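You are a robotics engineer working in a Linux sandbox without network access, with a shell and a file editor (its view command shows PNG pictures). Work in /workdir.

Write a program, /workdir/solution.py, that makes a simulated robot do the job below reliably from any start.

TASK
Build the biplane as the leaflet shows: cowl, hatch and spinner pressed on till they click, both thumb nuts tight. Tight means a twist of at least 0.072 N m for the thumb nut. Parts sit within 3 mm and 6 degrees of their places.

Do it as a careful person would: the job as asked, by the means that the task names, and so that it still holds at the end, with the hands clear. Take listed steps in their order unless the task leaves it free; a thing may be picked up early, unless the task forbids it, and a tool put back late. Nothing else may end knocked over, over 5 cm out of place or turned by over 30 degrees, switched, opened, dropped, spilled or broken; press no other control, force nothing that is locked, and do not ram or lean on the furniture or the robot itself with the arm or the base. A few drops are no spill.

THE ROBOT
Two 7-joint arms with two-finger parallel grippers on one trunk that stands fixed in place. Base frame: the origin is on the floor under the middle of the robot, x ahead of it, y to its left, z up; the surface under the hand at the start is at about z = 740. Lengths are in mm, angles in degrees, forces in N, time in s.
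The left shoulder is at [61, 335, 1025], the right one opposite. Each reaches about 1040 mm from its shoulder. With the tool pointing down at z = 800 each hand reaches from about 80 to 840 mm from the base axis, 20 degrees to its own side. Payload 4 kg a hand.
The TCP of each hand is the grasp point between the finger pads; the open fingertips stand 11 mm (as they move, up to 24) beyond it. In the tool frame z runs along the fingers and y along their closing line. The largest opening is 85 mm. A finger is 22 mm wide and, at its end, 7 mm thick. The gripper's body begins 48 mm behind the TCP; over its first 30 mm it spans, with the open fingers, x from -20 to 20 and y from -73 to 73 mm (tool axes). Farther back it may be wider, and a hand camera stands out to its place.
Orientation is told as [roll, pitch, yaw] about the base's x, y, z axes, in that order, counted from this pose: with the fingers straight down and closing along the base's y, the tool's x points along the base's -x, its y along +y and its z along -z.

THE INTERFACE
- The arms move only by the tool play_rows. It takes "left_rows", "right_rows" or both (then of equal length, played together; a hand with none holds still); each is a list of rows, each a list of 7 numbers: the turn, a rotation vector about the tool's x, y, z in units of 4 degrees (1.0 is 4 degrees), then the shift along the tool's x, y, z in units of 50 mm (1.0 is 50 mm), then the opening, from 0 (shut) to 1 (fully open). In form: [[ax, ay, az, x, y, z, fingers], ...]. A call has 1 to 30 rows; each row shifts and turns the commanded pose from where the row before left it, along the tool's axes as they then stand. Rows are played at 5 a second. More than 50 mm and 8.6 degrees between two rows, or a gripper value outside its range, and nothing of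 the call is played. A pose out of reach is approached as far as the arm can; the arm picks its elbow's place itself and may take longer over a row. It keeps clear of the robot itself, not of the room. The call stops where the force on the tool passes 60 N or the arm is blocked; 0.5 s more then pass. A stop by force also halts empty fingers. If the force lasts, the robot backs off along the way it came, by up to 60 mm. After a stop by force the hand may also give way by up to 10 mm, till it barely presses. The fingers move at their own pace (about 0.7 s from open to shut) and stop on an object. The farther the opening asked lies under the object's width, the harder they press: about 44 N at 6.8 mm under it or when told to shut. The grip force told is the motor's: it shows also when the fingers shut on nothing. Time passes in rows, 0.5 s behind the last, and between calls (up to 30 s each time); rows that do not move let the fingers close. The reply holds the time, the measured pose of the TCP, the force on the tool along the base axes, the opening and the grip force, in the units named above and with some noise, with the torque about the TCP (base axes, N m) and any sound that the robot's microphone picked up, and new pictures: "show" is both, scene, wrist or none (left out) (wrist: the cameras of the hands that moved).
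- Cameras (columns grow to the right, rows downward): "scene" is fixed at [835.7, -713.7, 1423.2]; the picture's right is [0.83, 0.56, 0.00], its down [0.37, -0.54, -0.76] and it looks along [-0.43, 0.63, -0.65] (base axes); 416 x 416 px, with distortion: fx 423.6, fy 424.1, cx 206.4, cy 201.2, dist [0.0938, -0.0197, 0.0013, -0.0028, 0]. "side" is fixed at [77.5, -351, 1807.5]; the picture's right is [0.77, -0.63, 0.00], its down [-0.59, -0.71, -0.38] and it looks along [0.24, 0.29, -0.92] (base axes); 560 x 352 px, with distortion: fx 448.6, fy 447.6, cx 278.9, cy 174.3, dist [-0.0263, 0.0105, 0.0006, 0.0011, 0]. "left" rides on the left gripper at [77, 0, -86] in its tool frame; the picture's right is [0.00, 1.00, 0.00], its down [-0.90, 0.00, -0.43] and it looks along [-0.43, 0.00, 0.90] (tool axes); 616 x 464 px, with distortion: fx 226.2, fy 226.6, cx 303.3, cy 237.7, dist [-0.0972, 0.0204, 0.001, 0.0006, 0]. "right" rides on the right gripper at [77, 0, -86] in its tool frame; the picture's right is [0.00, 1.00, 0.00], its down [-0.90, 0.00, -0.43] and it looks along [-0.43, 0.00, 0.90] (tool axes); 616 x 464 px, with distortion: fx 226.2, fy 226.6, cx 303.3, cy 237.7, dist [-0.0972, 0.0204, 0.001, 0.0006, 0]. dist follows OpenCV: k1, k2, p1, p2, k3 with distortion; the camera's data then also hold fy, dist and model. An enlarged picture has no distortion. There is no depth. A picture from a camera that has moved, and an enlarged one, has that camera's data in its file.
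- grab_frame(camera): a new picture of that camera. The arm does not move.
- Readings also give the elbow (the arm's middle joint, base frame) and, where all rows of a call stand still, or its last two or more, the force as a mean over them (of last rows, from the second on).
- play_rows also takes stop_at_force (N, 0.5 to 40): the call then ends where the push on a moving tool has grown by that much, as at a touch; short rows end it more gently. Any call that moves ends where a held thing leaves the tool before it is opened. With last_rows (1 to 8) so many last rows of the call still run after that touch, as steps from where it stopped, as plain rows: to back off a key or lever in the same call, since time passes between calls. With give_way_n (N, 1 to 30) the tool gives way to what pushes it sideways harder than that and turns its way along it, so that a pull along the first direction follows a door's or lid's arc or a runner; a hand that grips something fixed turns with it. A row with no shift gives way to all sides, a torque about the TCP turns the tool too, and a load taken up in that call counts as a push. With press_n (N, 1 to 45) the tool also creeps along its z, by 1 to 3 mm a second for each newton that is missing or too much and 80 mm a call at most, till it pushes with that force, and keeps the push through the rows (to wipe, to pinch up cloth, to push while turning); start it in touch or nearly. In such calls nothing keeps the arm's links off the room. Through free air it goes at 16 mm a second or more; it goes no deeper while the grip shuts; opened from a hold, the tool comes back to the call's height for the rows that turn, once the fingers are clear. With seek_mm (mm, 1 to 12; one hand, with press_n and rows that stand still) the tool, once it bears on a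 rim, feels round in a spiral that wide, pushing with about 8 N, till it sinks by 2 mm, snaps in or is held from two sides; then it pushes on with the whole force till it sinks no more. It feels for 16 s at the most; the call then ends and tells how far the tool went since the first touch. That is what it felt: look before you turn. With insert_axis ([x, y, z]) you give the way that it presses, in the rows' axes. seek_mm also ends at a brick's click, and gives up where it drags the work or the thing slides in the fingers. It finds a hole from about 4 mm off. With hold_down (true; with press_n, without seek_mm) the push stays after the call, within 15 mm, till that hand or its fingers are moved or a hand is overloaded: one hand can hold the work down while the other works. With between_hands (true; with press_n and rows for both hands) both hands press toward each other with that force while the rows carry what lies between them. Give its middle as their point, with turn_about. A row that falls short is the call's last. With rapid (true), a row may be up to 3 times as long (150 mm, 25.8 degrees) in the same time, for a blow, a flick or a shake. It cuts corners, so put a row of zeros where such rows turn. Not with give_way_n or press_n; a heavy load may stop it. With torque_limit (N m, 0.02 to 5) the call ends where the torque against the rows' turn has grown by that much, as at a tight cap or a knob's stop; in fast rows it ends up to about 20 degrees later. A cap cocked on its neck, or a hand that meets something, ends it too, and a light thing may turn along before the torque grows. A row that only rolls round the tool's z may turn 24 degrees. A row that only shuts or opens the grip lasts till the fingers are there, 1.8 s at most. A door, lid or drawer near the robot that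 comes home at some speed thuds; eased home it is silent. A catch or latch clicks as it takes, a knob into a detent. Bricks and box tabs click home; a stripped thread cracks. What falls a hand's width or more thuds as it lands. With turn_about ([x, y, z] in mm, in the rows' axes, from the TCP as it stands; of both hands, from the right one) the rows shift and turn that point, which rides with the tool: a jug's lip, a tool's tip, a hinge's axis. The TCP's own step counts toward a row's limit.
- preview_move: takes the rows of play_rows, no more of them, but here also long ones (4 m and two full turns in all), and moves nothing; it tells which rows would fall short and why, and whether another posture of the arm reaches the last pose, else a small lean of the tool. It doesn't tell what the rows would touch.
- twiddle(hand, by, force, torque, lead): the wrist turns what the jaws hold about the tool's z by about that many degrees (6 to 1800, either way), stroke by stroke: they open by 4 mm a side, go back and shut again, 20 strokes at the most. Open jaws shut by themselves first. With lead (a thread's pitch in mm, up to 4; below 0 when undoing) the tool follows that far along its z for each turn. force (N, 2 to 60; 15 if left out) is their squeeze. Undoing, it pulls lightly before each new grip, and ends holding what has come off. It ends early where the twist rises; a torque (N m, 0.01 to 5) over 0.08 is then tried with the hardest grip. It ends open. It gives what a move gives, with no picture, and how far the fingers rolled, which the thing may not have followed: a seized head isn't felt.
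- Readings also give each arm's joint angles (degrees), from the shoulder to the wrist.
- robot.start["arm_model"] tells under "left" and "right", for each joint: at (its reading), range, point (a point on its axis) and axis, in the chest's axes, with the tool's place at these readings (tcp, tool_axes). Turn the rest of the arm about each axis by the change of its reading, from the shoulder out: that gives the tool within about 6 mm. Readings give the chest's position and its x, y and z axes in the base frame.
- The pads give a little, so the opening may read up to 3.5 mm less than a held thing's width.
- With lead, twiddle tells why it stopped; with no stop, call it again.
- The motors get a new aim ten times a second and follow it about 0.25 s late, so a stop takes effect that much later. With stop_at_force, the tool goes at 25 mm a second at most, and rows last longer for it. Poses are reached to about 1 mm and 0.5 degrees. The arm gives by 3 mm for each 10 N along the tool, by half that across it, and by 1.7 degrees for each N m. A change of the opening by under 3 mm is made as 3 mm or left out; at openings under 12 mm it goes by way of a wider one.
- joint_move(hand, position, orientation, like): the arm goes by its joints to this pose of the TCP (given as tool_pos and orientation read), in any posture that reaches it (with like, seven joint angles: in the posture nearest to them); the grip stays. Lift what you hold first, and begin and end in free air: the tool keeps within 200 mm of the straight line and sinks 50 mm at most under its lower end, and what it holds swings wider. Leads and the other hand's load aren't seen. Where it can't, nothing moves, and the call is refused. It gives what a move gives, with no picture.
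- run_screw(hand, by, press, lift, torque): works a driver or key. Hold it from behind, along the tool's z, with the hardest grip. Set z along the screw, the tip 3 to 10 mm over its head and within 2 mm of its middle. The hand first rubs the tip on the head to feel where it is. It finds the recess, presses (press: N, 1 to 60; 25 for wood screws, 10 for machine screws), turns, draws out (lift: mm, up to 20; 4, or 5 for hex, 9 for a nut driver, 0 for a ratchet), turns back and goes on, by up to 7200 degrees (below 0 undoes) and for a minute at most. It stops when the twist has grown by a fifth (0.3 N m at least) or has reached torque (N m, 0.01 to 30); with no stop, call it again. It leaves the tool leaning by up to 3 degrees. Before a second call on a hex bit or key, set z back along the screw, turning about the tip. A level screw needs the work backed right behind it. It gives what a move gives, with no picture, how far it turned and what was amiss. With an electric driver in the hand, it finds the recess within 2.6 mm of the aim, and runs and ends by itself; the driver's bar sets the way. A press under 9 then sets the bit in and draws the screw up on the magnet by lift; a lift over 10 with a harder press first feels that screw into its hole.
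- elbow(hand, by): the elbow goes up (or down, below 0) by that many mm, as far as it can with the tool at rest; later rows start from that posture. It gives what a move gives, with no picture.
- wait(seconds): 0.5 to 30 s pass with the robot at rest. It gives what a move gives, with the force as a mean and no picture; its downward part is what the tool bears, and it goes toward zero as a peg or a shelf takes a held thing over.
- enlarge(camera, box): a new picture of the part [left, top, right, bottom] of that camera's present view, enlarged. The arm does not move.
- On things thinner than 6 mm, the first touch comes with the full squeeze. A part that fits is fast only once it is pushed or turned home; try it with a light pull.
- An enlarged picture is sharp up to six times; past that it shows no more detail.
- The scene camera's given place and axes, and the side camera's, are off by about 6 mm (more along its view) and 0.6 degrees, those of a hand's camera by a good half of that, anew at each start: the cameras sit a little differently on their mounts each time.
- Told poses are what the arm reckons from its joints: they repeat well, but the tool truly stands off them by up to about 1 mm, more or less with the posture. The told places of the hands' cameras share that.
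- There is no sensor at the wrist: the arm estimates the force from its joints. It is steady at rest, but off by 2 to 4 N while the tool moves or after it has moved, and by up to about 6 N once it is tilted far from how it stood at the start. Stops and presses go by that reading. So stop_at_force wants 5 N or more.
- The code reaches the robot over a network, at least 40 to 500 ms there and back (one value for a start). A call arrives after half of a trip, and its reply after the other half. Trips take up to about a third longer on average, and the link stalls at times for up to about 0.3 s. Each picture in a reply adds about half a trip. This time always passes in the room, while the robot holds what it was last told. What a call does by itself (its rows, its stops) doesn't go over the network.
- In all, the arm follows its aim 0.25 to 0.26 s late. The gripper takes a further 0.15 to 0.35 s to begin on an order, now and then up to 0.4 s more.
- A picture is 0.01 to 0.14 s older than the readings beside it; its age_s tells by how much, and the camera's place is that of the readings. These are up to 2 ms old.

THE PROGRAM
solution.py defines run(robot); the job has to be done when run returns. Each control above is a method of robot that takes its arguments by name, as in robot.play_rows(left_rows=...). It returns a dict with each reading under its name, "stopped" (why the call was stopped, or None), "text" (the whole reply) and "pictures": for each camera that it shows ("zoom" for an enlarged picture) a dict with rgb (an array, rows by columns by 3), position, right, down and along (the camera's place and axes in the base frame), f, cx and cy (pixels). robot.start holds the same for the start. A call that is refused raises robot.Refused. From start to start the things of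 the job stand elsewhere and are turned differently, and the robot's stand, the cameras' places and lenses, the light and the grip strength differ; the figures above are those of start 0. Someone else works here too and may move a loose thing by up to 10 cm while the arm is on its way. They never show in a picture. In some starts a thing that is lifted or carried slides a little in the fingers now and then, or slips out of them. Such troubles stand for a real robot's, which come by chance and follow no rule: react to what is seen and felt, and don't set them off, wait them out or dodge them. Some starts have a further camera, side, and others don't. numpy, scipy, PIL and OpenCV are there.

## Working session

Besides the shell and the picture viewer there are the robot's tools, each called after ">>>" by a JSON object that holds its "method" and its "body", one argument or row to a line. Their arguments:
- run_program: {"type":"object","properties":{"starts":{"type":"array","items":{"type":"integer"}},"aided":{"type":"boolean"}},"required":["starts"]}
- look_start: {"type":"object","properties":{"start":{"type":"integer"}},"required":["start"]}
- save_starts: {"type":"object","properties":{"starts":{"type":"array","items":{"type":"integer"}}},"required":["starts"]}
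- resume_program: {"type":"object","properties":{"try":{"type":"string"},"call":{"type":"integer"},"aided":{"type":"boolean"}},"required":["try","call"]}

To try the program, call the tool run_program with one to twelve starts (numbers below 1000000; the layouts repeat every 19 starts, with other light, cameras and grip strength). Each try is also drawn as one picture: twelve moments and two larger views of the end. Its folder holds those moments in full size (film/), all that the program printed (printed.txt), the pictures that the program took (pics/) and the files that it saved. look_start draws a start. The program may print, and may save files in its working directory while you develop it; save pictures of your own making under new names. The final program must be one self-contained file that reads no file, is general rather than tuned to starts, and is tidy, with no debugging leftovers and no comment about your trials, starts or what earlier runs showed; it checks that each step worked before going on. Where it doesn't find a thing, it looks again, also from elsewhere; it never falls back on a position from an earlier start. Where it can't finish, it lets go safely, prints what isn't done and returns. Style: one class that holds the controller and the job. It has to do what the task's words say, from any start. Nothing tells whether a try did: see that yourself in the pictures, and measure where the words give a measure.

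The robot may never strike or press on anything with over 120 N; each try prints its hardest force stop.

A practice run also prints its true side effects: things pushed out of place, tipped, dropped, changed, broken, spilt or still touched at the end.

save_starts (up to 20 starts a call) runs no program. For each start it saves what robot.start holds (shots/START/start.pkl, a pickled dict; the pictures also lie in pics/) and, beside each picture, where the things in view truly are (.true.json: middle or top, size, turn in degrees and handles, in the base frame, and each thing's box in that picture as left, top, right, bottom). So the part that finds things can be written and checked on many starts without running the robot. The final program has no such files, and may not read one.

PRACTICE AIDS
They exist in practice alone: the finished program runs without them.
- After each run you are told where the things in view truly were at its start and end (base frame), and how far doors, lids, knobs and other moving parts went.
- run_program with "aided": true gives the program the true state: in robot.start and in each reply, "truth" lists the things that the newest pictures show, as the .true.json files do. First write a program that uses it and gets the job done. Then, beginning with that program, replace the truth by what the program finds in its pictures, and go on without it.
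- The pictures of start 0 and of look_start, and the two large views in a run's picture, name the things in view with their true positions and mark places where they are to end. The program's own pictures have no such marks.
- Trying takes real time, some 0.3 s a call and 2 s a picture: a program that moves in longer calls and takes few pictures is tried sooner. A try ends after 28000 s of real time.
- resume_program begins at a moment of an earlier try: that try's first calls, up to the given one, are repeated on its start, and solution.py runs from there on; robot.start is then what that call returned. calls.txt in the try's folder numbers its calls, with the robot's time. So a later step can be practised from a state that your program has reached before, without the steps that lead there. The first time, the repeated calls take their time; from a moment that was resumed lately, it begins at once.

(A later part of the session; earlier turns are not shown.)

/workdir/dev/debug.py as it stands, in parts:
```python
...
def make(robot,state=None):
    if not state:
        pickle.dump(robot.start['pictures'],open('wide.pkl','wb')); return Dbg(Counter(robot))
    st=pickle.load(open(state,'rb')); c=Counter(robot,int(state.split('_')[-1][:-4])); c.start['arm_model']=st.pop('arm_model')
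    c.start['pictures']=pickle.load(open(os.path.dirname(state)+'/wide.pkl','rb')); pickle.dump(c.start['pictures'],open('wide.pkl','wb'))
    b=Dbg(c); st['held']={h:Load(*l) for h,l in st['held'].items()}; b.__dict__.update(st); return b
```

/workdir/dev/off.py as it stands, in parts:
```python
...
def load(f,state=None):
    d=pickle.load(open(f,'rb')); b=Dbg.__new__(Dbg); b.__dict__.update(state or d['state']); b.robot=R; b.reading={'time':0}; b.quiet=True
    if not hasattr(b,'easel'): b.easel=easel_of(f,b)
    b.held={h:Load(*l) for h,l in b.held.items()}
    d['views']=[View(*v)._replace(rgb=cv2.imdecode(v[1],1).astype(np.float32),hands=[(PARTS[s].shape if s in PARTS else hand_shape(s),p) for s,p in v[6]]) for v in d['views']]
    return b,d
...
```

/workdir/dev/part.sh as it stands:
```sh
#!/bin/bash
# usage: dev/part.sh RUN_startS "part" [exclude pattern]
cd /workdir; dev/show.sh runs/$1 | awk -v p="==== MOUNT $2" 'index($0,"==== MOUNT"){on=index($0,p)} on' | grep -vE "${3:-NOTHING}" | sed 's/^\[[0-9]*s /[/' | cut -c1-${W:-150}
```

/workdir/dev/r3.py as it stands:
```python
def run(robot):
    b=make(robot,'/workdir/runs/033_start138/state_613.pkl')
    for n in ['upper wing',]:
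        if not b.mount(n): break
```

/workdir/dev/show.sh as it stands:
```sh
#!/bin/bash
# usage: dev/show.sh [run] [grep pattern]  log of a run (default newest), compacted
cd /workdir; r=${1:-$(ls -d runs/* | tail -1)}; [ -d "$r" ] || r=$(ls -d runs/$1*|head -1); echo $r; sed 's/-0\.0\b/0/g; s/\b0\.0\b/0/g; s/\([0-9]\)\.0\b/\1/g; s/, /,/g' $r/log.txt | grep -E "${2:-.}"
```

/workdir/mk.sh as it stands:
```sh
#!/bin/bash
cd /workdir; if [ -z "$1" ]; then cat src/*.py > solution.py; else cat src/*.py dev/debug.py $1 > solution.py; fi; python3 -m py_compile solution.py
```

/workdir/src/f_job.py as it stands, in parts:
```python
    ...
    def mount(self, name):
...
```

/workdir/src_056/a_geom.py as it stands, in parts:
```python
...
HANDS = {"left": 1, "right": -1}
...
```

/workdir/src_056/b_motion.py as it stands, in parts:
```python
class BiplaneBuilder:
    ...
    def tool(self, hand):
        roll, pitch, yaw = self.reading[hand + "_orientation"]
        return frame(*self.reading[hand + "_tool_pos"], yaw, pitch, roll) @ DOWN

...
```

>>> {"method": "run_program", "body": {
  "starts": [257,258,232,233,234,235,236,237,239,240,241,242]
}}

```text
start 257: the program ran to its end; ended at 1549 s after 817 calls; force stops 0; side effects: none; picture: runs/057_start257/film.png
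truly, at the start (base frame, mm): lower wing middle [743.0, 331.0, 768.0], turned -90.0 degrees; lower wing middle [663.0, -261.0, 768.0], turned -90.0 degrees; wing strut middle [676.0, 170.0, 799.0], turned -90.0 degrees; wing strut middle [676.0, -100.0, 799.0], turned -90.0 degrees; upper wing middle [743.0, -205.0, 768.0], turned -90.0 degrees; tailplane middle [664.0, 340.0, 766.0], turned -90.0 degrees; tail fin middle [746.0, 214.0, 781.0], turned -90.0 degrees; micro receiver middle [453.0, 335.0, 762.0], turned -71.0 degrees; two-cell battery middle [544.0, -219.0, 764.0], turned 99.0 degrees; nose motor middle [537.0, 270.0, 768.0], turned -90.0 degrees; small propeller middle [559.0, 370.0, 782.0], turned -90.0 degrees; thumb nut middle [490.0, -198.0, 758.0], turned -64.0 degrees; thumb nut middle [453.0, -116.0, 758.0], turned -145.0 degrees; top cowl middle [439.0, -34.0, 761.0], turned -14.0 degrees; canopy hatch middle [436.0, -276.0, 766.0], turned -14.0 degrees; spinner cone middle [519.0, -305.0, 781.0], turned -90.0 degrees
truly, at the end (base frame, mm): lower wing middle [584.0, 114.0, 779.0], turned -89.0 degrees; lower wing middle [587.0, -40.0, 780.0], turned -89.0 degrees; wing strut middle [579.0, 146.0, 822.0], turned -89.0 degrees; wing strut middle [583.0, -72.0, 823.0], turned -89.0 degrees; upper wing middle [585.0, 38.0, 868.0], turned -89.0 degrees; tailplane middle [743.0, 38.0, 815.0], turned -89.0 degrees; tail fin middle [749.0, 38.0, 835.0], turned -90.0 degrees; micro receiver middle [541.0, 37.0, 815.0], turned -90.0 degrees; two-cell battery middle [644.0, 38.0, 813.0], turned 90.0 degrees; nose motor middle [500.0, 37.0, 796.0], turned -90.0 degrees; small propeller middle [489.0, 37.0, 795.0], turned -89.0 degrees; thumb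 nut middle [580.0, 62.0, 878.0], turned 79.0 degrees; thumb nut middle [580.0, 14.0, 879.0], turned -63.0 degrees; top cowl middle [541.0, 37.0, 821.0], turned -90.0 degrees; canopy hatch middle [644.0, 38.0, 826.0], turned -90.0 degrees; spinner cone middle [475.0, 37.0, 795.0], turned -90.0 degrees
/workdir/runs/057_start257
The biplane is built.

start 258: the program ran to its end; ended at 1931 s after 914 calls; force stops 0; side effects: none; picture: runs/057_start258/film.png
truly, at the start (base frame, mm): lower wing middle [543.0, 331.0, 768.0], turned -90.0 degrees; lower wing middle [463.0, -261.0, 768.0], turned -90.0 degrees; wing strut middle [476.0, 170.0, 799.0], turned -90.0 degrees; wing strut middle [476.0, -100.0, 799.0], turned -90.0 degrees; upper wing middle [543.0, -205.0, 768.0], turned -90.0 degrees; tailplane middle [464.0, 340.0, 766.0], turned -90.0 degrees; tail fin middle [546.0, 214.0, 781.0], turned -90.0 degrees; micro receiver middle [402.0, 363.0, 762.0], turned -84.0 degrees; two-cell battery middle [277.0, -244.0, 764.0], turned 69.0 degrees; nose motor middle [337.0, 270.0, 768.0], turned -90.0 degrees; small propeller middle [359.0, 370.0, 782.0], turned -90.0 degrees; thumb nut middle [200.0, -291.0, 746.0], turned 159.0 degrees; thumb nut middle [383.0, -107.0, 758.0], turned -26.0 degrees; top cowl middle [265.0, 174.0, 761.0], turned -17.0 degrees; canopy hatch middle [282.0, -177.0, 766.0], turned 115.0 degrees; spinner cone middle [319.0, -305.0, 781.0], turned -90.0 degrees
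truly, at the end (base frame, mm): lower wing middle [385.0, 112.0, 779.0], turned -90.0 degrees; lower wing middle [385.0, -42.0, 779.0], turned -90.0 degrees; wing strut middle [380.0, 144.0, 822.0], turned -90.0 degrees; wing strut middle [380.0, -74.0, 822.0], turned -90.0 degrees; upper wing middle [385.0, 35.0, 868.0], turned -90.0 degrees; tailplane middle [543.0, 36.0, 814.0], turned -90.0 degrees; tail fin middle [548.0, 36.0, 834.0], turned -90.0 degrees; micro receiver middle [341.0, 35.0, 815.0], turned -90.0 degrees; two-cell battery middle [444.0, 36.0, 813.0], turned -90.0 degrees; nose motor middle [300.0, 35.0, 796.0], turned -90.0 degrees; small propeller middle [288.0, 35.0, 795.0], turned -90.0 degrees; thumb nut middle [380.0, 11.0, 878.0], turned 4.0 degrees; thumb nut middle [380.0, 59.0, 878.0], turned -100.0 degrees; top cowl middle [341.0, 35.0, 821.0], turned -90.0 degrees; canopy hatch middle [444.0, 36.0, 826.0], turned 90.0 degrees; spinner cone middle [275.0, 34.0, 795.0], turned -90.0 degrees
/workdir/runs/057_start258
right nut: the right nut slipped out of the fingers
The biplane is built.

start 232: the program ran to its end; ended at 1955 s after 875 calls; force stops 0; side effects: none; picture: runs/057_start232/film.png
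truly, at the start (base frame, mm): lower wing middle [593.0, 432.0, 768.0], turned -90.0 degrees; lower wing middle [513.0, -161.0, 768.0], turned -90.0 degrees; wing strut middle [526.0, 270.0, 799.0], turned -90.0 degrees; wing strut middle [526.0, 0.0, 799.0], turned -90.0 degrees; upper wing middle [593.0, -105.0, 768.0], turned -90.0 degrees; tailplane middle [514.0, 440.0, 766.0], turned -90.0 degrees; tail fin middle [595.0, 314.0, 781.0], turned -90.0 degrees; micro receiver middle [279.0, 226.0, 762.0], turned -15.0 degrees; two-cell battery middle [423.0, -78.0, 764.0], turned 139.0 degrees; nose motor middle [387.0, 370.0, 768.0], turned -90.0 degrees; small propeller middle [409.0, 470.0, 782.0], turned -90.0 degrees; thumb nut middle [252.0, -63.0, 746.0], turned 169.0 degrees; thumb nut middle [469.0, -48.0, 758.0], turned -7.0 degrees; top cowl middle [447.0, 533.0, 761.0], turned -117.0 degrees; canopy hatch middle [317.0, -166.0, 766.0], turned 100.0 degrees; spinner cone middle [369.0, -205.0, 781.0], turned -90.0 degrees
truly, at the end (base frame, mm): lower wing middle [435.0, 211.0, 779.0], turned -90.0 degrees; lower wing middle [435.0, 59.0, 779.0], turned -90.0 degrees; wing strut middle [431.0, 243.0, 822.0], turned -90.0 degrees; wing strut middle [430.0, 26.0, 822.0], turned -90.0 degrees; upper wing middle [436.0, 134.0, 868.0], turned -90.0 degrees; tailplane middle [593.0, 134.0, 814.0], turned -90.0 degrees; tail fin middle [598.0, 135.0, 834.0], turned -90.0 degrees; micro receiver middle [391.0, 135.0, 815.0], turned -90.0 degrees; two-cell battery middle [494.0, 135.0, 813.0], turned 90.0 degrees; nose motor middle [350.0, 135.0, 796.0], turned -90.0 degrees; small propeller middle [338.0, 135.0, 795.0], turned -90.0 degrees; thumb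 nut middle [430.0, 111.0, 878.0], turned 25.0 degrees; thumb nut middle [430.0, 159.0, 878.0], turned -68.0 degrees; top cowl middle [391.0, 135.0, 821.0], turned 90.0 degrees; canopy hatch middle [494.0, 135.0, 826.0], turned 90.0 degrees; spinner cone middle [325.0, 135.0, 795.0], turned -90.0 degrees
/workdir/runs/057_start232
The biplane is built.

start 233: the program ran to its end; ended at 1621 s after 830 calls; force stops 0; side effects: none; picture: runs/057_start233/film.png
truly, at the start (base frame, mm): lower wing middle [543.0, 332.0, 768.0], turned -90.0 degrees; lower wing middle [463.0, -261.0, 768.0], turned -90.0 degrees; wing strut middle [476.0, 170.0, 799.0], turned -90.0 degrees; wing strut middle [476.0, -100.0, 799.0], turned -90.0 degrees; upper wing middle [543.0, -205.0, 768.0], turned -90.0 degrees; tailplane middle [464.0, 340.0, 766.0], turned -90.0 degrees; tail fin middle [545.0, 214.0, 781.0], turned -90.0 degrees; micro receiver middle [246.0, 133.0, 762.0], turned -151.0 degrees; two-cell battery middle [348.0, -123.0, 764.0], turned -121.0 degrees; nose motor middle [337.0, 270.0, 768.0], turned -90.0 degrees; small propeller middle [359.0, 370.0, 782.0], turned -90.0 degrees; thumb nut middle [297.0, -298.0, 758.0], turned -140.0 degrees; thumb nut middle [253.0, -305.0, 758.0], turned 144.0 degrees; top cowl middle [274.0, 286.0, 761.0], turned 4.0 degrees; canopy hatch middle [248.0, -225.0, 766.0], turned -142.0 degrees; spinner cone middle [319.0, -305.0, 781.0], turned -90.0 degrees
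truly, at the end (base frame, mm): lower wing middle [384.0, 114.0, 779.0], turned -90.0 degrees; lower wing middle [384.0, -40.0, 779.0], turned -90.0 degrees; wing strut middle [380.0, 146.0, 822.0], turned -91.0 degrees; wing strut middle [380.0, -72.0, 822.0], turned -91.0 degrees; upper wing middle [385.0, 36.0, 868.0], turned -91.0 degrees; tailplane middle [543.0, 36.0, 814.0], turned -91.0 degrees; tail fin middle [548.0, 36.0, 834.0], turned -90.0 degrees; micro receiver middle [341.0, 37.0, 815.0], turned 90.0 degrees; two-cell battery middle [444.0, 37.0, 813.0], turned 90.0 degrees; nose motor middle [300.0, 37.0, 796.0], turned -90.0 degrees; small propeller middle [288.0, 37.0, 795.0], turned -90.0 degrees; thumb nut middle [379.0, 61.0, 878.0], turned -35.0 degrees; thumb nut middle [379.0, 13.0, 878.0], turned 45.0 degrees; top cowl middle [340.0, 37.0, 821.0], turned -90.0 degrees; canopy hatch middle [443.0, 36.0, 826.0], turned 90.0 degrees; spinner cone middle [275.0, 37.0, 795.0], turned -90.0 degrees
/workdir/runs/057_start233
right nut: the fingers missed the right nut
The biplane is built.

start 234: the program ran to its end; ended at 1679 s after 864 calls; force stops 0; side effects: none; picture: runs/057_start234/film.png
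truly, at the start (base frame, mm): lower wing middle [643.0, 331.0, 768.0], turned -90.0 degrees; lower wing middle [563.0, -261.0, 768.0], turned -90.0 degrees; wing strut middle [576.0, 170.0, 799.0], turned -90.0 degrees; wing strut middle [576.0, -100.0, 799.0], turned -90.0 degrees; upper wing middle [643.0, -205.0, 768.0], turned -90.0 degrees; tailplane middle [564.0, 340.0, 766.0], turned -90.0 degrees; tail fin middle [646.0, 214.0, 781.0], turned -90.0 degrees; micro receiver middle [484.0, 351.0, 762.0], turned -180.0 degrees; two-cell battery middle [495.0, -244.0, 764.0], turned 165.0 degrees; nose motor middle [437.0, 270.0, 768.0], turned -90.0 degrees; small propeller middle [459.0, 370.0, 782.0], turned -90.0 degrees; thumb nut middle [531.0, -132.0, 758.0], turned 178.0 degrees; thumb nut middle [577.0, -146.0, 758.0], turned 142.0 degrees; top cowl middle [338.0, -45.0, 761.0], turned 53.0 degrees; canopy hatch middle [366.0, -197.0, 766.0], turned -116.0 degrees; spinner cone middle [419.0, -305.0, 781.0], turned -90.0 degrees
truly, at the end (base frame, mm): lower wing middle [484.0, 113.0, 779.0], turned -90.0 degrees; lower wing middle [485.0, -40.0, 779.0], turned -90.0 degrees; wing strut middle [479.0, 145.0, 822.0], turned -90.0 degrees; wing strut middle [481.0, -72.0, 822.0], turned -90.0 degrees; upper wing middle [485.0, 37.0, 868.0], turned -90.0 degrees; tailplane middle [643.0, 37.0, 814.0], turned -90.0 degrees; tail fin middle [648.0, 37.0, 834.0], turned -90.0 degrees; micro receiver middle [441.0, 36.0, 815.0], turned 90.0 degrees; two-cell battery middle [544.0, 37.0, 813.0], turned 90.0 degrees; nose motor middle [400.0, 37.0, 796.0], turned -90.0 degrees; small propeller middle [388.0, 37.0, 795.0], turned -90.0 degrees; thumb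 nut middle [480.0, 61.0, 878.0], turned 125.0 degrees; thumb nut middle [480.0, 13.0, 878.0], turned 78.0 degrees; top cowl middle [441.0, 37.0, 821.0], turned -90.0 degrees; canopy hatch middle [544.0, 37.0, 826.0], turned 90.0 degrees; spinner cone middle [375.0, 37.0, 795.0], turned -90.0 degrees
/workdir/runs/057_start234
The biplane is built.

start 235: the program ran to its end; ended at 1674 s after 827 calls; force stops 0; side effects: none; picture: runs/057_start235/film.png
truly, at the start (base frame, mm): lower wing middle [593.0, 381.0, 768.0], turned -90.0 degrees; lower wing middle [513.0, -211.0, 768.0], turned -90.0 degrees; wing strut middle [526.0, 220.0, 799.0], turned -90.0 degrees; wing strut middle [526.0, -50.0, 799.0], turned -90.0 degrees; upper wing middle [593.0, -155.0, 768.0], turned -90.0 degrees; tailplane middle [514.0, 390.0, 766.0], turned -90.0 degrees; tail fin middle [596.0, 264.0, 781.0], turned -90.0 degrees; micro receiver middle [325.0, 185.0, 762.0], turned -71.0 degrees; two-cell battery middle [302.0, -80.0, 764.0], turned -29.0 degrees; nose motor middle [387.0, 320.0, 768.0], turned -90.0 degrees; small propeller middle [409.0, 420.0, 782.0], turned -90.0 degrees; thumb nut middle [299.0, -235.0, 758.0], turned -162.0 degrees; thumb nut middle [676.0, -176.0, 746.0], turned -81.0 degrees; top cowl middle [436.0, 500.0, 760.0], turned -30.0 degrees; canopy hatch middle [319.0, -184.0, 766.0], turned -97.0 degrees; spinner cone middle [369.0, -255.0, 781.0], turned -90.0 degrees
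truly, at the end (base frame, mm): lower wing middle [435.0, 161.0, 779.0], turned -90.0 degrees; lower wing middle [435.0, 9.0, 780.0], turned -89.0 degrees; wing strut middle [430.0, 194.0, 822.0], turned -89.0 degrees; wing strut middle [431.0, -24.0, 823.0], turned -89.0 degrees; upper wing middle [436.0, 85.0, 868.0], turned -89.0 degrees; tailplane middle [593.0, 85.0, 815.0], turned -90.0 degrees; tail fin middle [599.0, 86.0, 835.0], turned -90.0 degrees; micro receiver middle [391.0, 85.0, 815.0], turned -90.0 degrees; two-cell battery middle [494.0, 85.0, 813.0], turned -90.0 degrees; nose motor middle [350.0, 85.0, 796.0], turned -90.0 degrees; small propeller middle [338.0, 85.0, 795.0], turned -90.0 degrees; thumb nut middle [430.0, 109.0, 878.0], turned 119.0 degrees; thumb nut middle [430.0, 61.0, 879.0], turned 119.0 degrees; top cowl middle [391.0, 85.0, 821.0], turned 90.0 degrees; canopy hatch middle [494.0, 85.0, 826.0], turned 90.0 degrees; spinner cone middle [325.0, 85.0, 795.0], turned -90.0 degrees
/workdir/runs/057_start235
The biplane is built.

start 236: the program ran to its end; ended at 1528 s after 787 calls; force stops 0; side effects: none; picture: runs/057_start236/film.png
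truly, at the start (base frame, mm): lower wing middle [643.0, 332.0, 768.0], turned -90.0 degrees; lower wing middle [563.0, -261.0, 768.0], turned -90.0 degrees; wing strut middle [576.0, 170.0, 799.0], turned -90.0 degrees; wing strut middle [576.0, -100.0, 799.0], turned -90.0 degrees; upper wing middle [643.0, -205.0, 768.0], turned -90.0 degrees; tailplane middle [564.0, 340.0, 766.0], turned -90.0 degrees; tail fin middle [645.0, 214.0, 781.0], turned -90.0 degrees; micro receiver middle [331.0, 244.0, 762.0], turned 57.0 degrees; two-cell battery middle [378.0, -260.0, 764.0], turned 170.0 degrees; nose motor middle [437.0, 270.0, 768.0], turned -90.0 degrees; small propeller middle [459.0, 370.0, 782.0], turned -90.0 degrees; thumb nut middle [369.0, -129.0, 758.0], turned -152.0 degrees; thumb nut middle [510.0, -143.0, 758.0], turned -171.0 degrees; top cowl middle [370.0, 189.0, 761.0], turned -66.0 degrees; canopy hatch middle [450.0, -110.0, 766.0], turned -63.0 degrees; spinner cone middle [419.0, -305.0, 781.0], turned -90.0 degrees
truly, at the end (base frame, mm): lower wing middle [485.0, 113.0, 779.0], turned -90.0 degrees; lower wing middle [486.0, -40.0, 779.0], turned -89.0 degrees; wing strut middle [479.0, 145.0, 822.0], turned -90.0 degrees; wing strut middle [482.0, -73.0, 822.0], turned -90.0 degrees; upper wing middle [485.0, 36.0, 868.0], turned -90.0 degrees; tailplane middle [643.0, 37.0, 814.0], turned -90.0 degrees; tail fin middle [649.0, 37.0, 834.0], turned -90.0 degrees; micro receiver middle [441.0, 36.0, 815.0], turned -90.0 degrees; two-cell battery middle [544.0, 37.0, 813.0], turned 90.0 degrees; nose motor middle [400.0, 36.0, 796.0], turned -90.0 degrees; small propeller middle [388.0, 36.0, 795.0], turned -91.0 degrees; thumb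 nut middle [480.0, 61.0, 878.0], turned 126.0 degrees; thumb nut middle [480.0, 13.0, 878.0], turned 158.0 degrees; top cowl middle [441.0, 36.0, 821.0], turned -90.0 degrees; canopy hatch middle [544.0, 37.0, 826.0], turned -90.0 degrees; spinner cone middle [375.0, 36.0, 795.0], turned -90.0 degrees
/workdir/runs/057_start236
The biplane is built.

start 237: the program ran to its end; ended at 1695 s after 772 calls; force stops 0; side effects: none; picture: runs/057_start237/film.png
truly, at the start (base frame, mm): lower wing middle [593.0, 232.0, 768.0], turned -90.0 degrees; lower wing middle [513.0, -361.0, 768.0], turned -90.0 degrees; wing strut middle [526.0, 70.0, 799.0], turned -90.0 degrees; wing strut middle [526.0, -200.0, 799.0], turned -90.0 degrees; upper wing middle [593.0, -305.0, 768.0], turned -90.0 degrees; tailplane middle [514.0, 240.0, 766.0], turned -90.0 degrees; tail fin middle [595.0, 114.0, 781.0], turned -90.0 degrees; micro receiver middle [468.0, 250.0, 762.0], turned 85.0 degrees; two-cell battery middle [422.0, -212.0, 764.0], turned 170.0 degrees; nose motor middle [387.0, 170.0, 768.0], turned -90.0 degrees; small propeller middle [409.0, 270.0, 782.0], turned -90.0 degrees; thumb nut middle [309.0, -252.0, 758.0], turned -141.0 degrees; thumb nut middle [302.0, -340.0, 758.0], turned 157.0 degrees; top cowl middle [412.0, 328.0, 761.0], turned 35.0 degrees; canopy hatch middle [445.0, -277.0, 766.0], turned 15.0 degrees; spinner cone middle [369.0, -405.0, 781.0], turned -90.0 degrees
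truly, at the end (base frame, mm): lower wing middle [433.0, 13.0, 779.0], turned -89.0 degrees; lower wing middle [435.0, -140.0, 779.0], turned -89.0 degrees; wing strut middle [427.0, 45.0, 822.0], turned -89.0 degrees; wing strut middle [430.0, -172.0, 822.0], turned -90.0 degrees; upper wing middle [433.0, -64.0, 868.0], turned -89.0 degrees; tailplane middle [592.0, -63.0, 814.0], turned -90.0 degrees; tail fin middle [597.0, -62.0, 834.0], turned -90.0 degrees; micro receiver middle [390.0, -63.0, 815.0], turned -90.0 degrees; two-cell battery middle [493.0, -63.0, 813.0], turned 90.0 degrees; nose motor middle [349.0, -63.0, 796.0], turned -90.0 degrees; small propeller middle [337.0, -64.0, 795.0], turned -90.0 degrees; thumb nut middle [429.0, -39.0, 878.0], turned -179.0 degrees; thumb nut middle [429.0, -87.0, 878.0], turned 77.0 degrees; top cowl middle [390.0, -64.0, 821.0], turned -89.0 degrees; canopy hatch middle [493.0, -63.0, 826.0], turned -90.0 degrees; spinner cone middle [324.0, -64.0, 795.0], turned -90.0 degrees
/workdir/runs/057_start237
The biplane is built.

start 239: the program ran to its end; ended at 1960 s after 921 calls; force stops 0; side effects: none; picture: runs/057_start239/film.png
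truly, at the start (base frame, mm): lower wing middle [543.0, 331.0, 768.0], turned -90.0 degrees; lower wing middle [463.0, -261.0, 768.0], turned -90.0 degrees; wing strut middle [476.0, 170.0, 799.0], turned -90.0 degrees; wing strut middle [476.0, -100.0, 799.0], turned -90.0 degrees; upper wing middle [543.0, -205.0, 768.0], turned -90.0 degrees; tailplane middle [464.0, 340.0, 766.0], turned -90.0 degrees; tail fin middle [546.0, 214.0, 781.0], turned -90.0 degrees; micro receiver middle [402.0, 363.0, 762.0], turned -84.0 degrees; two-cell battery middle [277.0, -244.0, 764.0], turned 69.0 degrees; nose motor middle [337.0, 270.0, 768.0], turned -90.0 degrees; small propeller middle [359.0, 370.0, 782.0], turned -90.0 degrees; thumb nut middle [200.0, -291.0, 746.0], turned 159.0 degrees; thumb nut middle [383.0, -107.0, 758.0], turned -26.0 degrees; top cowl middle [265.0, 174.0, 761.0], turned -17.0 degrees; canopy hatch middle [282.0, -177.0, 766.0], turned 115.0 degrees; spinner cone middle [319.0, -305.0, 781.0], turned -90.0 degrees
truly, at the end (base frame, mm): lower wing middle [384.0, 112.0, 779.0], turned -90.0 degrees; lower wing middle [384.0, -41.0, 779.0], turned -90.0 degrees; wing strut middle [379.0, 145.0, 822.0], turned -89.0 degrees; wing strut middle [380.0, -73.0, 822.0], turned -89.0 degrees; upper wing middle [384.0, 36.0, 868.0], turned -89.0 degrees; tailplane middle [542.0, 36.0, 814.0], turned -90.0 degrees; tail fin middle [547.0, 36.0, 834.0], turned -90.0 degrees; micro receiver middle [340.0, 36.0, 815.0], turned -90.0 degrees; two-cell battery middle [443.0, 36.0, 813.0], turned -90.0 degrees; nose motor middle [300.0, 36.0, 796.0], turned -90.0 degrees; small propeller middle [288.0, 36.0, 795.0], turned -90.0 degrees; thumb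 nut middle [379.0, 12.0, 878.0], turned 49.0 degrees; thumb nut middle [379.0, 60.0, 878.0], turned 179.0 degrees; top cowl middle [340.0, 36.0, 821.0], turned -90.0 degrees; canopy hatch middle [443.0, 36.0, 826.0], turned 90.0 degrees; spinner cone middle [274.0, 36.0, 795.0], turned -90.0 degrees
/workdir/runs/057_start239
battery: the fingers missed the battery
The biplane is built.

start 240: the program ran to its end; ended at 1815 s after 813 calls; force stops 0; side effects: none; picture: runs/057_start240/film.png
truly, at the start (base frame, mm): lower wing middle [593.0, 282.0, 768.0], turned -90.0 degrees; lower wing middle [513.0, -311.0, 768.0], turned -90.0 degrees; wing strut middle [526.0, 120.0, 799.0], turned -90.0 degrees; wing strut middle [526.0, -150.0, 799.0], turned -90.0 degrees; upper wing middle [593.0, -255.0, 768.0], turned -90.0 degrees; tailplane middle [514.0, 290.0, 766.0], turned -90.0 degrees; tail fin middle [595.0, 164.0, 781.0], turned -90.0 degrees; micro receiver middle [317.0, 114.0, 762.0], turned 171.0 degrees; two-cell battery middle [514.0, -193.0, 764.0], turned -141.0 degrees; nose motor middle [387.0, 220.0, 768.0], turned -90.0 degrees; small propeller middle [409.0, 320.0, 782.0], turned -90.0 degrees; thumb nut middle [413.0, -210.0, 758.0], turned 132.0 degrees; thumb nut middle [309.0, -355.0, 758.0], turned -85.0 degrees; top cowl middle [360.0, 337.0, 761.0], turned 149.0 degrees; canopy hatch middle [416.0, -271.0, 766.0], turned -121.0 degrees; spinner cone middle [369.0, -355.0, 781.0], turned -90.0 degrees
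truly, at the end (base frame, mm): lower wing middle [434.0, 61.0, 779.0], turned -89.0 degrees; lower wing middle [436.0, -92.0, 780.0], turned -89.0 degrees; wing strut middle [429.0, 94.0, 822.0], turned -89.0 degrees; wing strut middle [432.0, -124.0, 823.0], turned -89.0 degrees; upper wing middle [435.0, -15.0, 868.0], turned -89.0 degrees; tailplane middle [593.0, -14.0, 815.0], turned -90.0 degrees; tail fin middle [599.0, -14.0, 835.0], turned -90.0 degrees; micro receiver middle [391.0, -16.0, 815.0], turned 90.0 degrees; two-cell battery middle [494.0, -15.0, 813.0], turned 90.0 degrees; nose motor middle [350.0, -16.0, 796.0], turned -90.0 degrees; small propeller middle [339.0, -16.0, 795.0], turned -89.0 degrees; thumb nut middle [430.0, -39.0, 879.0], turned 45.0 degrees; thumb nut middle [430.0, 9.0, 878.0], turned -94.0 degrees; top cowl middle [391.0, -16.0, 821.0], turned 90.0 degrees; canopy hatch middle [494.0, -15.0, 826.0], turned 90.0 degrees; spinner cone middle [325.0, -16.0, 795.0], turned -90.0 degrees
/workdir/runs/057_start240
battery: the fingers missed the battery
The biplane is built.

start 241: the program ran to its end; ended at 1642 s after 849 calls; force stops 0; side effects: none; picture: runs/057_start241/film.png
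truly, at the start (base frame, mm): lower wing middle [593.0, 431.0, 768.0], turned -90.0 degrees; lower wing middle [513.0, -161.0, 768.0], turned -90.0 degrees; wing strut middle [526.0, 270.0, 799.0], turned -90.0 degrees; wing strut middle [526.0, 0.0, 799.0], turned -90.0 degrees; upper wing middle [593.0, -105.0, 768.0], turned -90.0 degrees; tailplane middle [514.0, 440.0, 766.0], turned -90.0 degrees; tail fin middle [596.0, 314.0, 781.0], turned -90.0 degrees; micro receiver middle [449.0, 505.0, 762.0], turned -3.0 degrees; two-cell battery middle [282.0, -143.0, 764.0], turned 24.0 degrees; nose motor middle [387.0, 370.0, 768.0], turned -90.0 degrees; small propeller middle [409.0, 470.0, 782.0], turned -90.0 degrees; thumb nut middle [470.0, -50.0, 758.0], turned 123.0 degrees; thumb nut middle [378.0, -171.0, 758.0], turned -134.0 degrees; top cowl middle [344.0, 490.0, 761.0], turned -51.0 degrees; canopy hatch middle [375.0, -83.0, 766.0], turned -177.0 degrees; spinner cone middle [369.0, -205.0, 781.0], turned -90.0 degrees
truly, at the end (base frame, mm): lower wing middle [433.0, 214.0, 779.0], turned -90.0 degrees; lower wing middle [435.0, 61.0, 779.0], turned -89.0 degrees; wing strut middle [428.0, 246.0, 822.0], turned -90.0 degrees; wing strut middle [430.0, 29.0, 822.0], turned -90.0 degrees; upper wing middle [434.0, 138.0, 868.0], turned -90.0 degrees; tailplane middle [592.0, 139.0, 814.0], turned -90.0 degrees; tail fin middle [597.0, 139.0, 834.0], turned -90.0 degrees; micro receiver middle [390.0, 137.0, 815.0], turned -89.0 degrees; two-cell battery middle [493.0, 138.0, 813.0], turned -89.0 degrees; nose motor middle [350.0, 137.0, 796.0], turned -89.0 degrees; small propeller middle [338.0, 137.0, 795.0], turned -90.0 degrees; thumb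 nut middle [429.0, 114.0, 878.0], turned 47.0 degrees; thumb nut middle [429.0, 162.0, 878.0], turned 155.0 degrees; top cowl middle [390.0, 137.0, 821.0], turned -90.0 degrees; canopy hatch middle [493.0, 138.0, 826.0], turned 90.0 degrees; spinner cone middle [325.0, 137.0, 795.0], turned -89.0 degrees
/workdir/runs/057_start241
The biplane is built.

start 242: the program ran to its end; ended at 1543 s after 780 calls; force stops 0; side effects: none; picture: runs/057_start242/film.png
truly, at the start (base frame, mm): lower wing middle [593.0, 331.0, 768.0], turned -90.0 degrees; lower wing middle [513.0, -261.0, 768.0], turned -90.0 degrees; wing strut middle [526.0, 170.0, 799.0], turned -90.0 degrees; wing strut middle [526.0, -100.0, 799.0], turned -90.0 degrees; upper wing middle [593.0, -205.0, 768.0], turned -90.0 degrees; tailplane middle [514.0, 340.0, 766.0], turned -90.0 degrees; tail fin middle [596.0, 214.0, 781.0], turned -90.0 degrees; micro receiver middle [378.0, 366.0, 762.0], turned -38.0 degrees; two-cell battery middle [435.0, -254.0, 764.0], turned 97.0 degrees; nose motor middle [387.0, 270.0, 768.0], turned -90.0 degrees; small propeller middle [409.0, 370.0, 782.0], turned -90.0 degrees; thumb nut middle [396.0, -166.0, 758.0], turned -56.0 degrees; thumb nut middle [334.0, -235.0, 758.0], turned -109.0 degrees; top cowl middle [326.0, 93.0, 761.0], turned 0.0 degrees; canopy hatch middle [328.0, -175.0, 766.0], turned 111.0 degrees; spinner cone middle [369.0, -305.0, 781.0], turned -90.0 degrees
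truly, at the end (base frame, mm): lower wing middle [434.0, 113.0, 779.0], turned -90.0 degrees; lower wing middle [434.0, -40.0, 779.0], turned -90.0 degrees; wing strut middle [429.0, 145.0, 822.0], turned -90.0 degrees; wing strut middle [429.0, -72.0, 822.0], turned -90.0 degrees; upper wing middle [434.0, 37.0, 868.0], turned -90.0 degrees; tailplane middle [592.0, 37.0, 814.0], turned -90.0 degrees; tail fin middle [598.0, 37.0, 834.0], turned -90.0 degrees; micro receiver middle [390.0, 37.0, 815.0], turned -90.0 degrees; two-cell battery middle [493.0, 37.0, 813.0], turned 90.0 degrees; nose motor middle [350.0, 37.0, 796.0], turned -90.0 degrees; small propeller middle [338.0, 37.0, 795.0], turned -90.0 degrees; thumb nut middle [429.0, 61.0, 878.0], turned 60.0 degrees; thumb nut middle [429.0, 13.0, 878.0], turned -174.0 degrees; top cowl middle [390.0, 36.0, 821.0], turned 90.0 degrees; canopy hatch middle [493.0, 37.0, 826.0], turned 90.0 degrees; spinner cone middle [325.0, 36.0, 795.0], turned -90.0 degrees
/workdir/runs/057_start242
The biplane is built.
```

```bash
cd /workdir && cp -r src src_057 && cat dev/res.sh dev/r4.py; sed -n '/^def make/,$p' dev/debug.py; sed -n 444,462p runs/056_start257/calls.txt; W=170 dev/part.sh 057_start258 "right nut" | grep -v fit | head -40
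```

```text
#!/bin/bash
# usage: dev/res.sh RUN CALL part...   builds a solution that resumes there
cd /workdir; r=$1; c=$2; shift; shift; l=""; for p in "$@"; do l="$l'$p',"; done
cat > dev/r3.py <<EOT
def run(robot):
    b=make(robot,'/workdir/runs/$r/state_$c.pkl')
    for n in [$l]:
        if not b.mount(n): break
EOT
./mk.sh dev/r3.py
def run(robot):
    b=make(robot,'/workdir/runs/054_start224/state_362.pkl'); b.aim={h:b.tool(h) for h in HANDS}; b.tried=[]
    b.check_seat('motor','left',True)
    b.log(np.array(b.misplacement('motor',b.poses['motor'])))
    b.mount('motor')
def make(robot,state=None):
    if not state:
        pickle.dump(robot.start['pictures'],open('wide.pkl','wb')); return Dbg(Counter(robot))
    st=pickle.load(open(state,'rb')); c=Counter(robot,int(state.split('_')[-1][:-4])); c.start['arm_model']=st.pop('arm_model')
    c.start['pictures']=pickle.load(open(os.path.dirname(state)+'/wide.pkl','rb')); pickle.dump(c.start['pictures'],open('wide.pkl','wb'))
    b=Dbg(c); st['held']={h:Load(*l) for h,l in st['held'].items()}; b.__dict__.update(st); return b
444 652.5 s play_rows
445 653.6 s wait
446 655.2 s play_rows
447 657.1 s play_rows
448 657.2 s preview_move
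449 663.9 s play_rows
450 663.9 s preview_move
451 667.5 s play_rows
452 667.6 s preview_move
453 674.4 s play_rows
454 676.2 s play_rows
455 677.4 s wait
456 677.5 s enlarge
457 677.6 s preview_move
458 680.6 s play_rows
459 681.7 s wait
460 681.8 s enlarge
461 683.9 s preview_move
462 684.0 s preview_move
[c725] ==== MOUNT right nut
[c725] NO PLAN right nut 0.1s
[c736] PLAN right nut right grip [4,0,4,0,-135,0] gap 16 from [-178.7,-326.2,1.5,2.6,180,0] lean 45 to None 1.0s
[c743] fingers right 0 -> 17.3 22.6
[c744] LAY DOWN right nut
   c746 play_rows {'stopped': 'stopped in row 15 (right hand): the held thing left the tool'}
[c747] !! TROUBLE right nut RuntimeError('the right nut slipped out of the fingers')
[c748] fingers right 6 -> 5.9 0.1
[c749] UNWIND right False [91,18.1,37.8,139.7,37.2,29.2,60.7]
[c761] PLANE [0.9,1.5,0,0,0,0] True
[c780] rec204 right nut 0.77 [-47.3,-281.1,9.3,-70.6,-74.4,-82.9] awk 102 8.1s
[c780] NO PLAN right nut 0.0s
[c781] PLAN right nut right grip [-4,0,8,0,90,0] gap 16 from [-47.3,-281.1,9.2,-75.2,-65.3,-75.2] lean 0 to None 0.1s
[c787] fingers right 0 -> 17.3 22.7
[c788] LAY DOWN right nut
[c796] push stopped left [-0.1,-0.4,-4.2] dF [0,-1,0] w 17.3
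[c796] RELEASE right nut at [-35.3,-240.1,5.2,-3,-44.8,-8.1] awk 45
[c797] fingers right 27.3 -> 27.5 0.1
[c806] rec206 right nut 0.86 [-40.9,-239,8.5,-122.9,9.1,122.9] awk 90 0.9s
[c806] NO PLAN right nut 0.0s
[c815] PLAN right nut right grip [4,0,7,-110,0,143] gap 16 from [-40.9,-239,8.5,-122.9,9.1,122.9] lean 15 to None 0.8s
[c821] fingers right 0 -> 17.3 23.2
[c822] LAY DOWN right nut
[c828] push stopped left [-0.2,0,-4.2] dF [0,1,0] w 17.3
[c828] RELEASE right nut at [-36.7,-240.5,3.7,-44.3,3.2,166.4] awk 30
[c829] fingers right 27.3 -> 27.5 0.1
[c838] rec208 right nut 0.80 [-36.1,-240.2,0.6,2.2,-0.3,70.7] awk 3 8.1s
[c840] PLAN right nut right grip [0,0,4,0,0,0] gap 16 from [-36,-240.4,0.6,0,0,57.7] lean 0 to [0.9,-22.5,120,0,0,90] 0.2s
[c847] fingers right 0 -> 17.3 23.2
[c849] carry right nut [136,151,140] 0.2s
[c852] watch True [30,142,251] [0.4,-22,-90.2]
[c856] feed clearance 3.5
[c863] push stopped left [0.1,0.6,-4.5] dF [-2,1,-2] w 17.3
[c872] fingers left 0 -> 58 22.6
   c873 twiddle {'fingers rolled': '450','strokes': '4'} [380.1,12.3,904.2] [1.7,-0.4,-179.9]
   c875 twiddle {'fingers rolled': '450','strokes': '4'} [379.7,12.3,902.3] [0.2,2.1,90.1]
   c877 twiddle {'fingers rolled': '450','strokes': '4'} [379.7,12.5,903.5] [1.7,-0.1,-180]
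   c879 twiddle {'fingers rolled': '450','strokes': '4'} [379.8,12.6,901.7] [0.4,2.3,89.7]
   c881 twiddle {'fingers rolled': '450','strokes': '6'} [380,12.9,899.4] [1.8,0.1,-179.3]
   c883 twiddle {'stopped': 'the twist at the wrist rose to the torque asked for','fingers rolled': '195','strokes': '5'} [379.5,12.6,900.7] [1.2,1.1,154.9]
```

```bash
cd /workdir && python3 - <<'E'
import pickle
d=pickle.load(open('/workdir/runs/056_start257/f135_fuselage.pkl','rb')); st=d['state']
st['arm_model']=pickle.load(open('/workdir/runs/056_start257/state_411.pkl','rb'))['arm_model']
print(st['held'],st['lost'].keys(),st['mounted'])
pickle.dump(st,open('/workdir/runs/056_start257/state_460.pkl','wb'))
E
cat > dev/r4.py <<'E'
def run(robot):
    b=make(robot,'/workdir/runs/056_start257/state_460.pkl'); b.aim={h:b.tool(h) for h in HANDS}; b.tried=[]
    b.mount('tailplane') and b.mount('fin')
E
./mk.sh dev/r4.py; cat dev/drop.py
```

```text
{} dict_keys(['tailplane']) ['battery', 'receiver', 'hatch', 'cowl', 'motor', 'propeller', 'spinner']
class Drop(Dbg):
    todrop={}; armed=None
    def insert(self,hand,plan):
        n=self.held[hand].name
        if n in self.todrop: self.armed=self.todrop.pop(n)
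        try: return super().insert(hand,plan)
        finally: self.armed=None
    def play(self,hand,rows,goal,**o):
        if self.armed is not None and hand in self.held and len(rows)>5:
            k=min(int(self.armed*len(rows)),len(rows)-2,20); self.armed=None; w=min(1,(self.held[hand].width+12)/85)
            rows=[list(r) for r in rows[:k+3]]
            for r in rows[k:]: r[6]=w
            self.note(self.robot.play_rows(**{hand+'_rows':rows+[[0]*6+[w]]*3}))
            self.log('DROPPED',self.held[hand].name,'row',k,'at',self.rel(self.tool(hand))[:3].round())
            self.note(self.robot.play_rows(**{hand+'_rows':[[0]*7]*5})); self.aim[hand]=self.tool(hand)
            name,held,_=self.held.pop(hand); self.lost[name]=self.landing(middle_at(name,self.tool(hand)@held),DOWNWARD)
            raise RuntimeError(f'the {name} was dropped for a test')
        return super().play(hand,rows,goal,**o)
def run(robot):
    s=int(os.getcwd().split('start')[-1]); rng=np.random.default_rng(s)
    pickle.dump(robot.start['pictures'],open('wide.pkl','wb')); b=Drop(Counter(robot))
    b.todrop={n:rng.uniform(0.05,0.9) for n in PARTS if rng.random()<0.25}; b.maxtrouble=6
    try:
        b.prepare()
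        for n in PARTS:
            if PARTS[n].onto in PARTS and PARTS[n].onto not in b.mounted: continue
            b.ntrouble=0
            try: ok=b.mount(n)
            except KeyError: ok=False
            if not ok: print('FAILED',n); b.log('FAILED',n); b.persist(b.recover)
        b.persist(b.clear_hands)
        print('left:',[n for n in PARTS if n not in b.mounted])
    finally: b.checkpoint('end')
```

>>> {"method": "resume_program", "body": {
  "try": "056_start257",
  "call": 460
}}

```text
start 257: the program ran to its end; ended at 994 s after 306 calls; force stops 0; side effects: none; picture: runs/058_start257/film.png
truly, at the start (base frame, mm): lower wing middle [743.0, 331.0, 768.0], turned -90.0 degrees; lower wing middle [663.0, -261.0, 768.0], turned -90.0 degrees; wing strut middle [676.0, 170.0, 799.0], turned -90.0 degrees; wing strut middle [676.0, -100.0, 799.0], turned -90.0 degrees; upper wing middle [743.0, -205.0, 768.0], turned -90.0 degrees; tailplane middle [664.0, 340.0, 766.0], turned -90.0 degrees; tail fin middle [746.0, 214.0, 781.0], turned -90.0 degrees; micro receiver middle [453.0, 335.0, 762.0], turned -71.0 degrees; two-cell battery middle [544.0, -219.0, 764.0], turned 99.0 degrees; nose motor middle [537.0, 270.0, 768.0], turned -90.0 degrees; small propeller middle [559.0, 370.0, 782.0], turned -90.0 degrees; thumb nut middle [490.0, -198.0, 758.0], turned -64.0 degrees; thumb nut middle [453.0, -116.0, 758.0], turned -145.0 degrees; top cowl middle [439.0, -34.0, 761.0], turned -14.0 degrees; canopy hatch middle [436.0, -276.0, 766.0], turned -14.0 degrees; spinner cone middle [519.0, -305.0, 781.0], turned -90.0 degrees
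truly, at the end (base frame, mm): lower wing middle [743.0, 331.0, 768.0], turned -90.0 degrees; lower wing middle [663.0, -261.0, 768.0], turned -90.0 degrees; wing strut middle [676.0, 170.0, 799.0], turned -90.0 degrees; wing strut middle [676.0, -100.0, 799.0], turned -90.0 degrees; upper wing middle [743.0, -205.0, 768.0], turned -90.0 degrees; tailplane middle [744.0, 31.0, 815.0], turned -90.0 degrees; tail fin middle [750.0, 31.0, 835.0], turned -90.0 degrees; micro receiver middle [542.0, 33.0, 816.0], turned -90.0 degrees; nose motor middle [501.0, 33.0, 797.0], turned -90.0 degrees; small propeller middle [489.0, 33.0, 796.0], turned -91.0 degrees; thumb nut middle [490.0, -198.0, 758.0], turned -64.0 degrees; thumb nut middle [453.0, -116.0, 758.0], turned -145.0 degrees; top cowl middle [542.0, 33.0, 822.0], turned -90.0 degrees; canopy hatch middle [645.0, 32.0, 826.0], turned -90.0 degrees; spinner cone middle [476.0, 33.0, 796.0], turned -90.0 degrees; biplane fuselage middle [639.0, 32.0, 817.0], turned -90.0 degrees
```

```bash
cd /workdir && cut -c1-170 runs/058_start257/log.txt | grep -v "easel" | head -70
```

```text
[682s c460] CHECKPOINT before tailplane call 460 real 324 cpu 1
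[682s c460] ==== MOUNT tailplane
[705s c503] cand5 tailplane [[168.0, 49.0]]
[736s c534] rec6 tailplane 0.32 [157.0, -19.9, 5.1, 179.2, 16.0, 0.0] awk 180 9.5s
[757s c539] cand11 tailplane [[167.0, -58.0]]
[789s c570] rec12 tailplane 0.13 [154.5, 16.8, 5.0, 177.8, -26.9, -0.0] awk 180 9.4s
[805s c574] cand17 tailplane [[145.0, 54.0]]
[830s c594] rec18 tailplane 0.94 [118.6, -6.7, 62.6, -0.9, -12.1, 9.5] awk 25 13.6s
[853s c634] NO PLAN tailplane 5.6s
[853s c636] PLAN tailplane left grip [15.0, -5.0, 2.0, 12.0, -12.0, 89.0] gap 6 from [118.6, -6.7, 62.6, -0.9, -12.1, 9.5] lean 18 to None 0.3s
[868s c639] fit19 tailplane 0.97 doubt 0.17 d [-0.3, -0.2, 0.1, -0.1, 0.0, -0.1]
[874s c642] fingers left 0.0 -> 42.0 27.6
[876s c643] LAY DOWN tailplane
[891s c649] push stopped left [-1.1, 0.4, -5.4] dF [-0.0, 0.0, 1.0] w 42.0
[891s c649] RELEASE tailplane at [71.6, 304.5, 13.3, -0.1, -0.0, 0.1] awk 0
[892s c650] fingers left 52.0 -> 51.9 0.1
[904s c659] rec20 tailplane 0.98 [72.2, 305.2, 12.8, -0.1, -0.5, 0.3] awk 1 0.2s
[904s c674] PLAN tailplane left grip [15.0, -10.0, 4.0, -12.0, 12.0, 89.0] gap 16 from [72.2, 305.2, 12.9, -0.0, 0.0, 0.3] lean 15 to [148.0, 0.0, 60.0, 0.0, 0.0, 0.0] 1.
[911s c677] fit21 tailplane 0.98 doubt 0.06 d [-0.4, 0.5, 0.1, -0.1, 0.0, 0.1]
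[916s c680] fingers left 0.0 -> 42.0 27.7
[918s c682] carry tailplane [114, 114, 92] 0.1s
[925s c685] watch True [121.0, -166.0, 199.0] [-0.3, -21.9, 90.2]
[926s c688] fit22 fuselage 0.87 doubt 0.12 d [1.4, -1.3, 0.5, -0.1, 0.0, 0.1]
[926s c688] fit23 fuselage 0.87 doubt 0.46 d [0.8, -1.6, -0.7, 0.4, 0.2, -0.0]
[926s c688] fit24 fuselage 0.88 doubt 0.45 d [-0.6, -0.4, -1.1, 0.5, 0.2, -0.2]
[926s c688] fit25 tailplane 0.98 doubt 0.07 d [-0.2, -0.5, -0.4, 0.2, 0.5, -0.3]
[928s c689] feed clearance 1.15
[939s c696] push stopped left [-0.5, 0.4, -5.0] dF [-0.0, 1.0, 1.0] w 42.0
[940s c697] RELEASE tailplane rel seat [0.5, -0.4, 1.5, -0.3, 0.2, 0.0]
[941s c698] fingers left 52.0 -> 51.9 0.1
[944s c702] fit26 fuselage 0.87 doubt 0.27 d [-0.3, -0.8, 0.2, 0.0, 0.1, -0.3]
[944s c702] fit27 fuselage 0.92 doubt 0.53 d [-0.5, -1.3, -0.3, 0.3, 0.1, -0.4]
[944s c702] fit28 fuselage 0.92 doubt 0.50 d [-0.2, -0.6, -0.3, 0.3, 0.0, -0.2]
[944s c702] fit29 tailplane 0.98 doubt 0.07 d [0.6, 0.2, -0.0, 0.2, -0.4, 0.3]
[944s c702] ==== DONE tailplane True rel seat [0.7, 0.1, 0.0, 0.3, -0.3, 0.3]
[944s c702] CHECKPOINT before fin call 702 real 536 cpu 59
[944s c702] ==== MOUNT fin
[950s c739] PLAN fin left grip [7.0, -0.0, 18.0, -23.0, 0.0, 178.0] gap 16 from [163.2, 178.6, 11.0, 0.0, 0.0, 0.0] lean 15 to [167.2, -2.3, 66.0, 0.0, 0.0, -0.1] 5.1s
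[962s c742] fit30 fin 0.87 doubt 0.25 d [0.4, 0.0, 0.0, -0.0, 0.0, -0.0]
[967s c745] fingers left 0.0 -> 4.1 24.0
[969s c747] carry fin [79, 89, 79] 0.2s
[976s c750] watch True [170.0, -168.0, 213.0] [-0.4, -21.9, 90.0]
[977s c753] fit31 tailplane 0.84 doubt 0.08 d [-0.2, -0.4, 0.4, 0.0, 0.1, -0.0]
[977s c753] fit32 tailplane 0.99 doubt 0.50 d [-0.6, -1.5, 0.5, -0.0, 0.1, -0.2]
[977s c753] fit33 tailplane 0.99 doubt 0.48 d [-0.5, -1.2, 0.2, -0.1, 0.1, -0.1]
[977s c753] fit34 fin 0.86 doubt 0.12 d [0.1, -0.5, -1.9, -0.1, 0.4, -0.0]
[979s c754] feed clearance 9
[988s c760] push free left [-0.6, -0.2, -3.4] dF [-2.0, 0.0, 5.0] w 4.1
[989s c761] RELEASE fin rel seat [1.3, -0.0, -0.0, -0.2, -0.3, 0.5]
[991s c762] fingers left 14.1 -> 14.0 0.2
[994s c766] fit35 tailplane 0.89 doubt 0.07 d [0.9, -0.9, 0.2, 0.0, 0.0, -0.1]
[994s c766] fit36 tailplane 0.98 doubt 0.54 d [0.6, -2.0, 0.1, 0.2, 0.1, -0.3]
[994s c766] fit37 tailplane 0.98 doubt 0.52 d [-0.3, -1.2, 0.0, 0.1, 0.1, -0.2]
[994s c766] fit38 fin 0.81 doubt 0.11 d [-0.3, -0.0, -1.1, 0.2, 0.0, -0.3]
[994s c766] ==== DONE fin True rel seat [0.4, 0.2, -0.3, 0.5, -0.2, -0.1]
```

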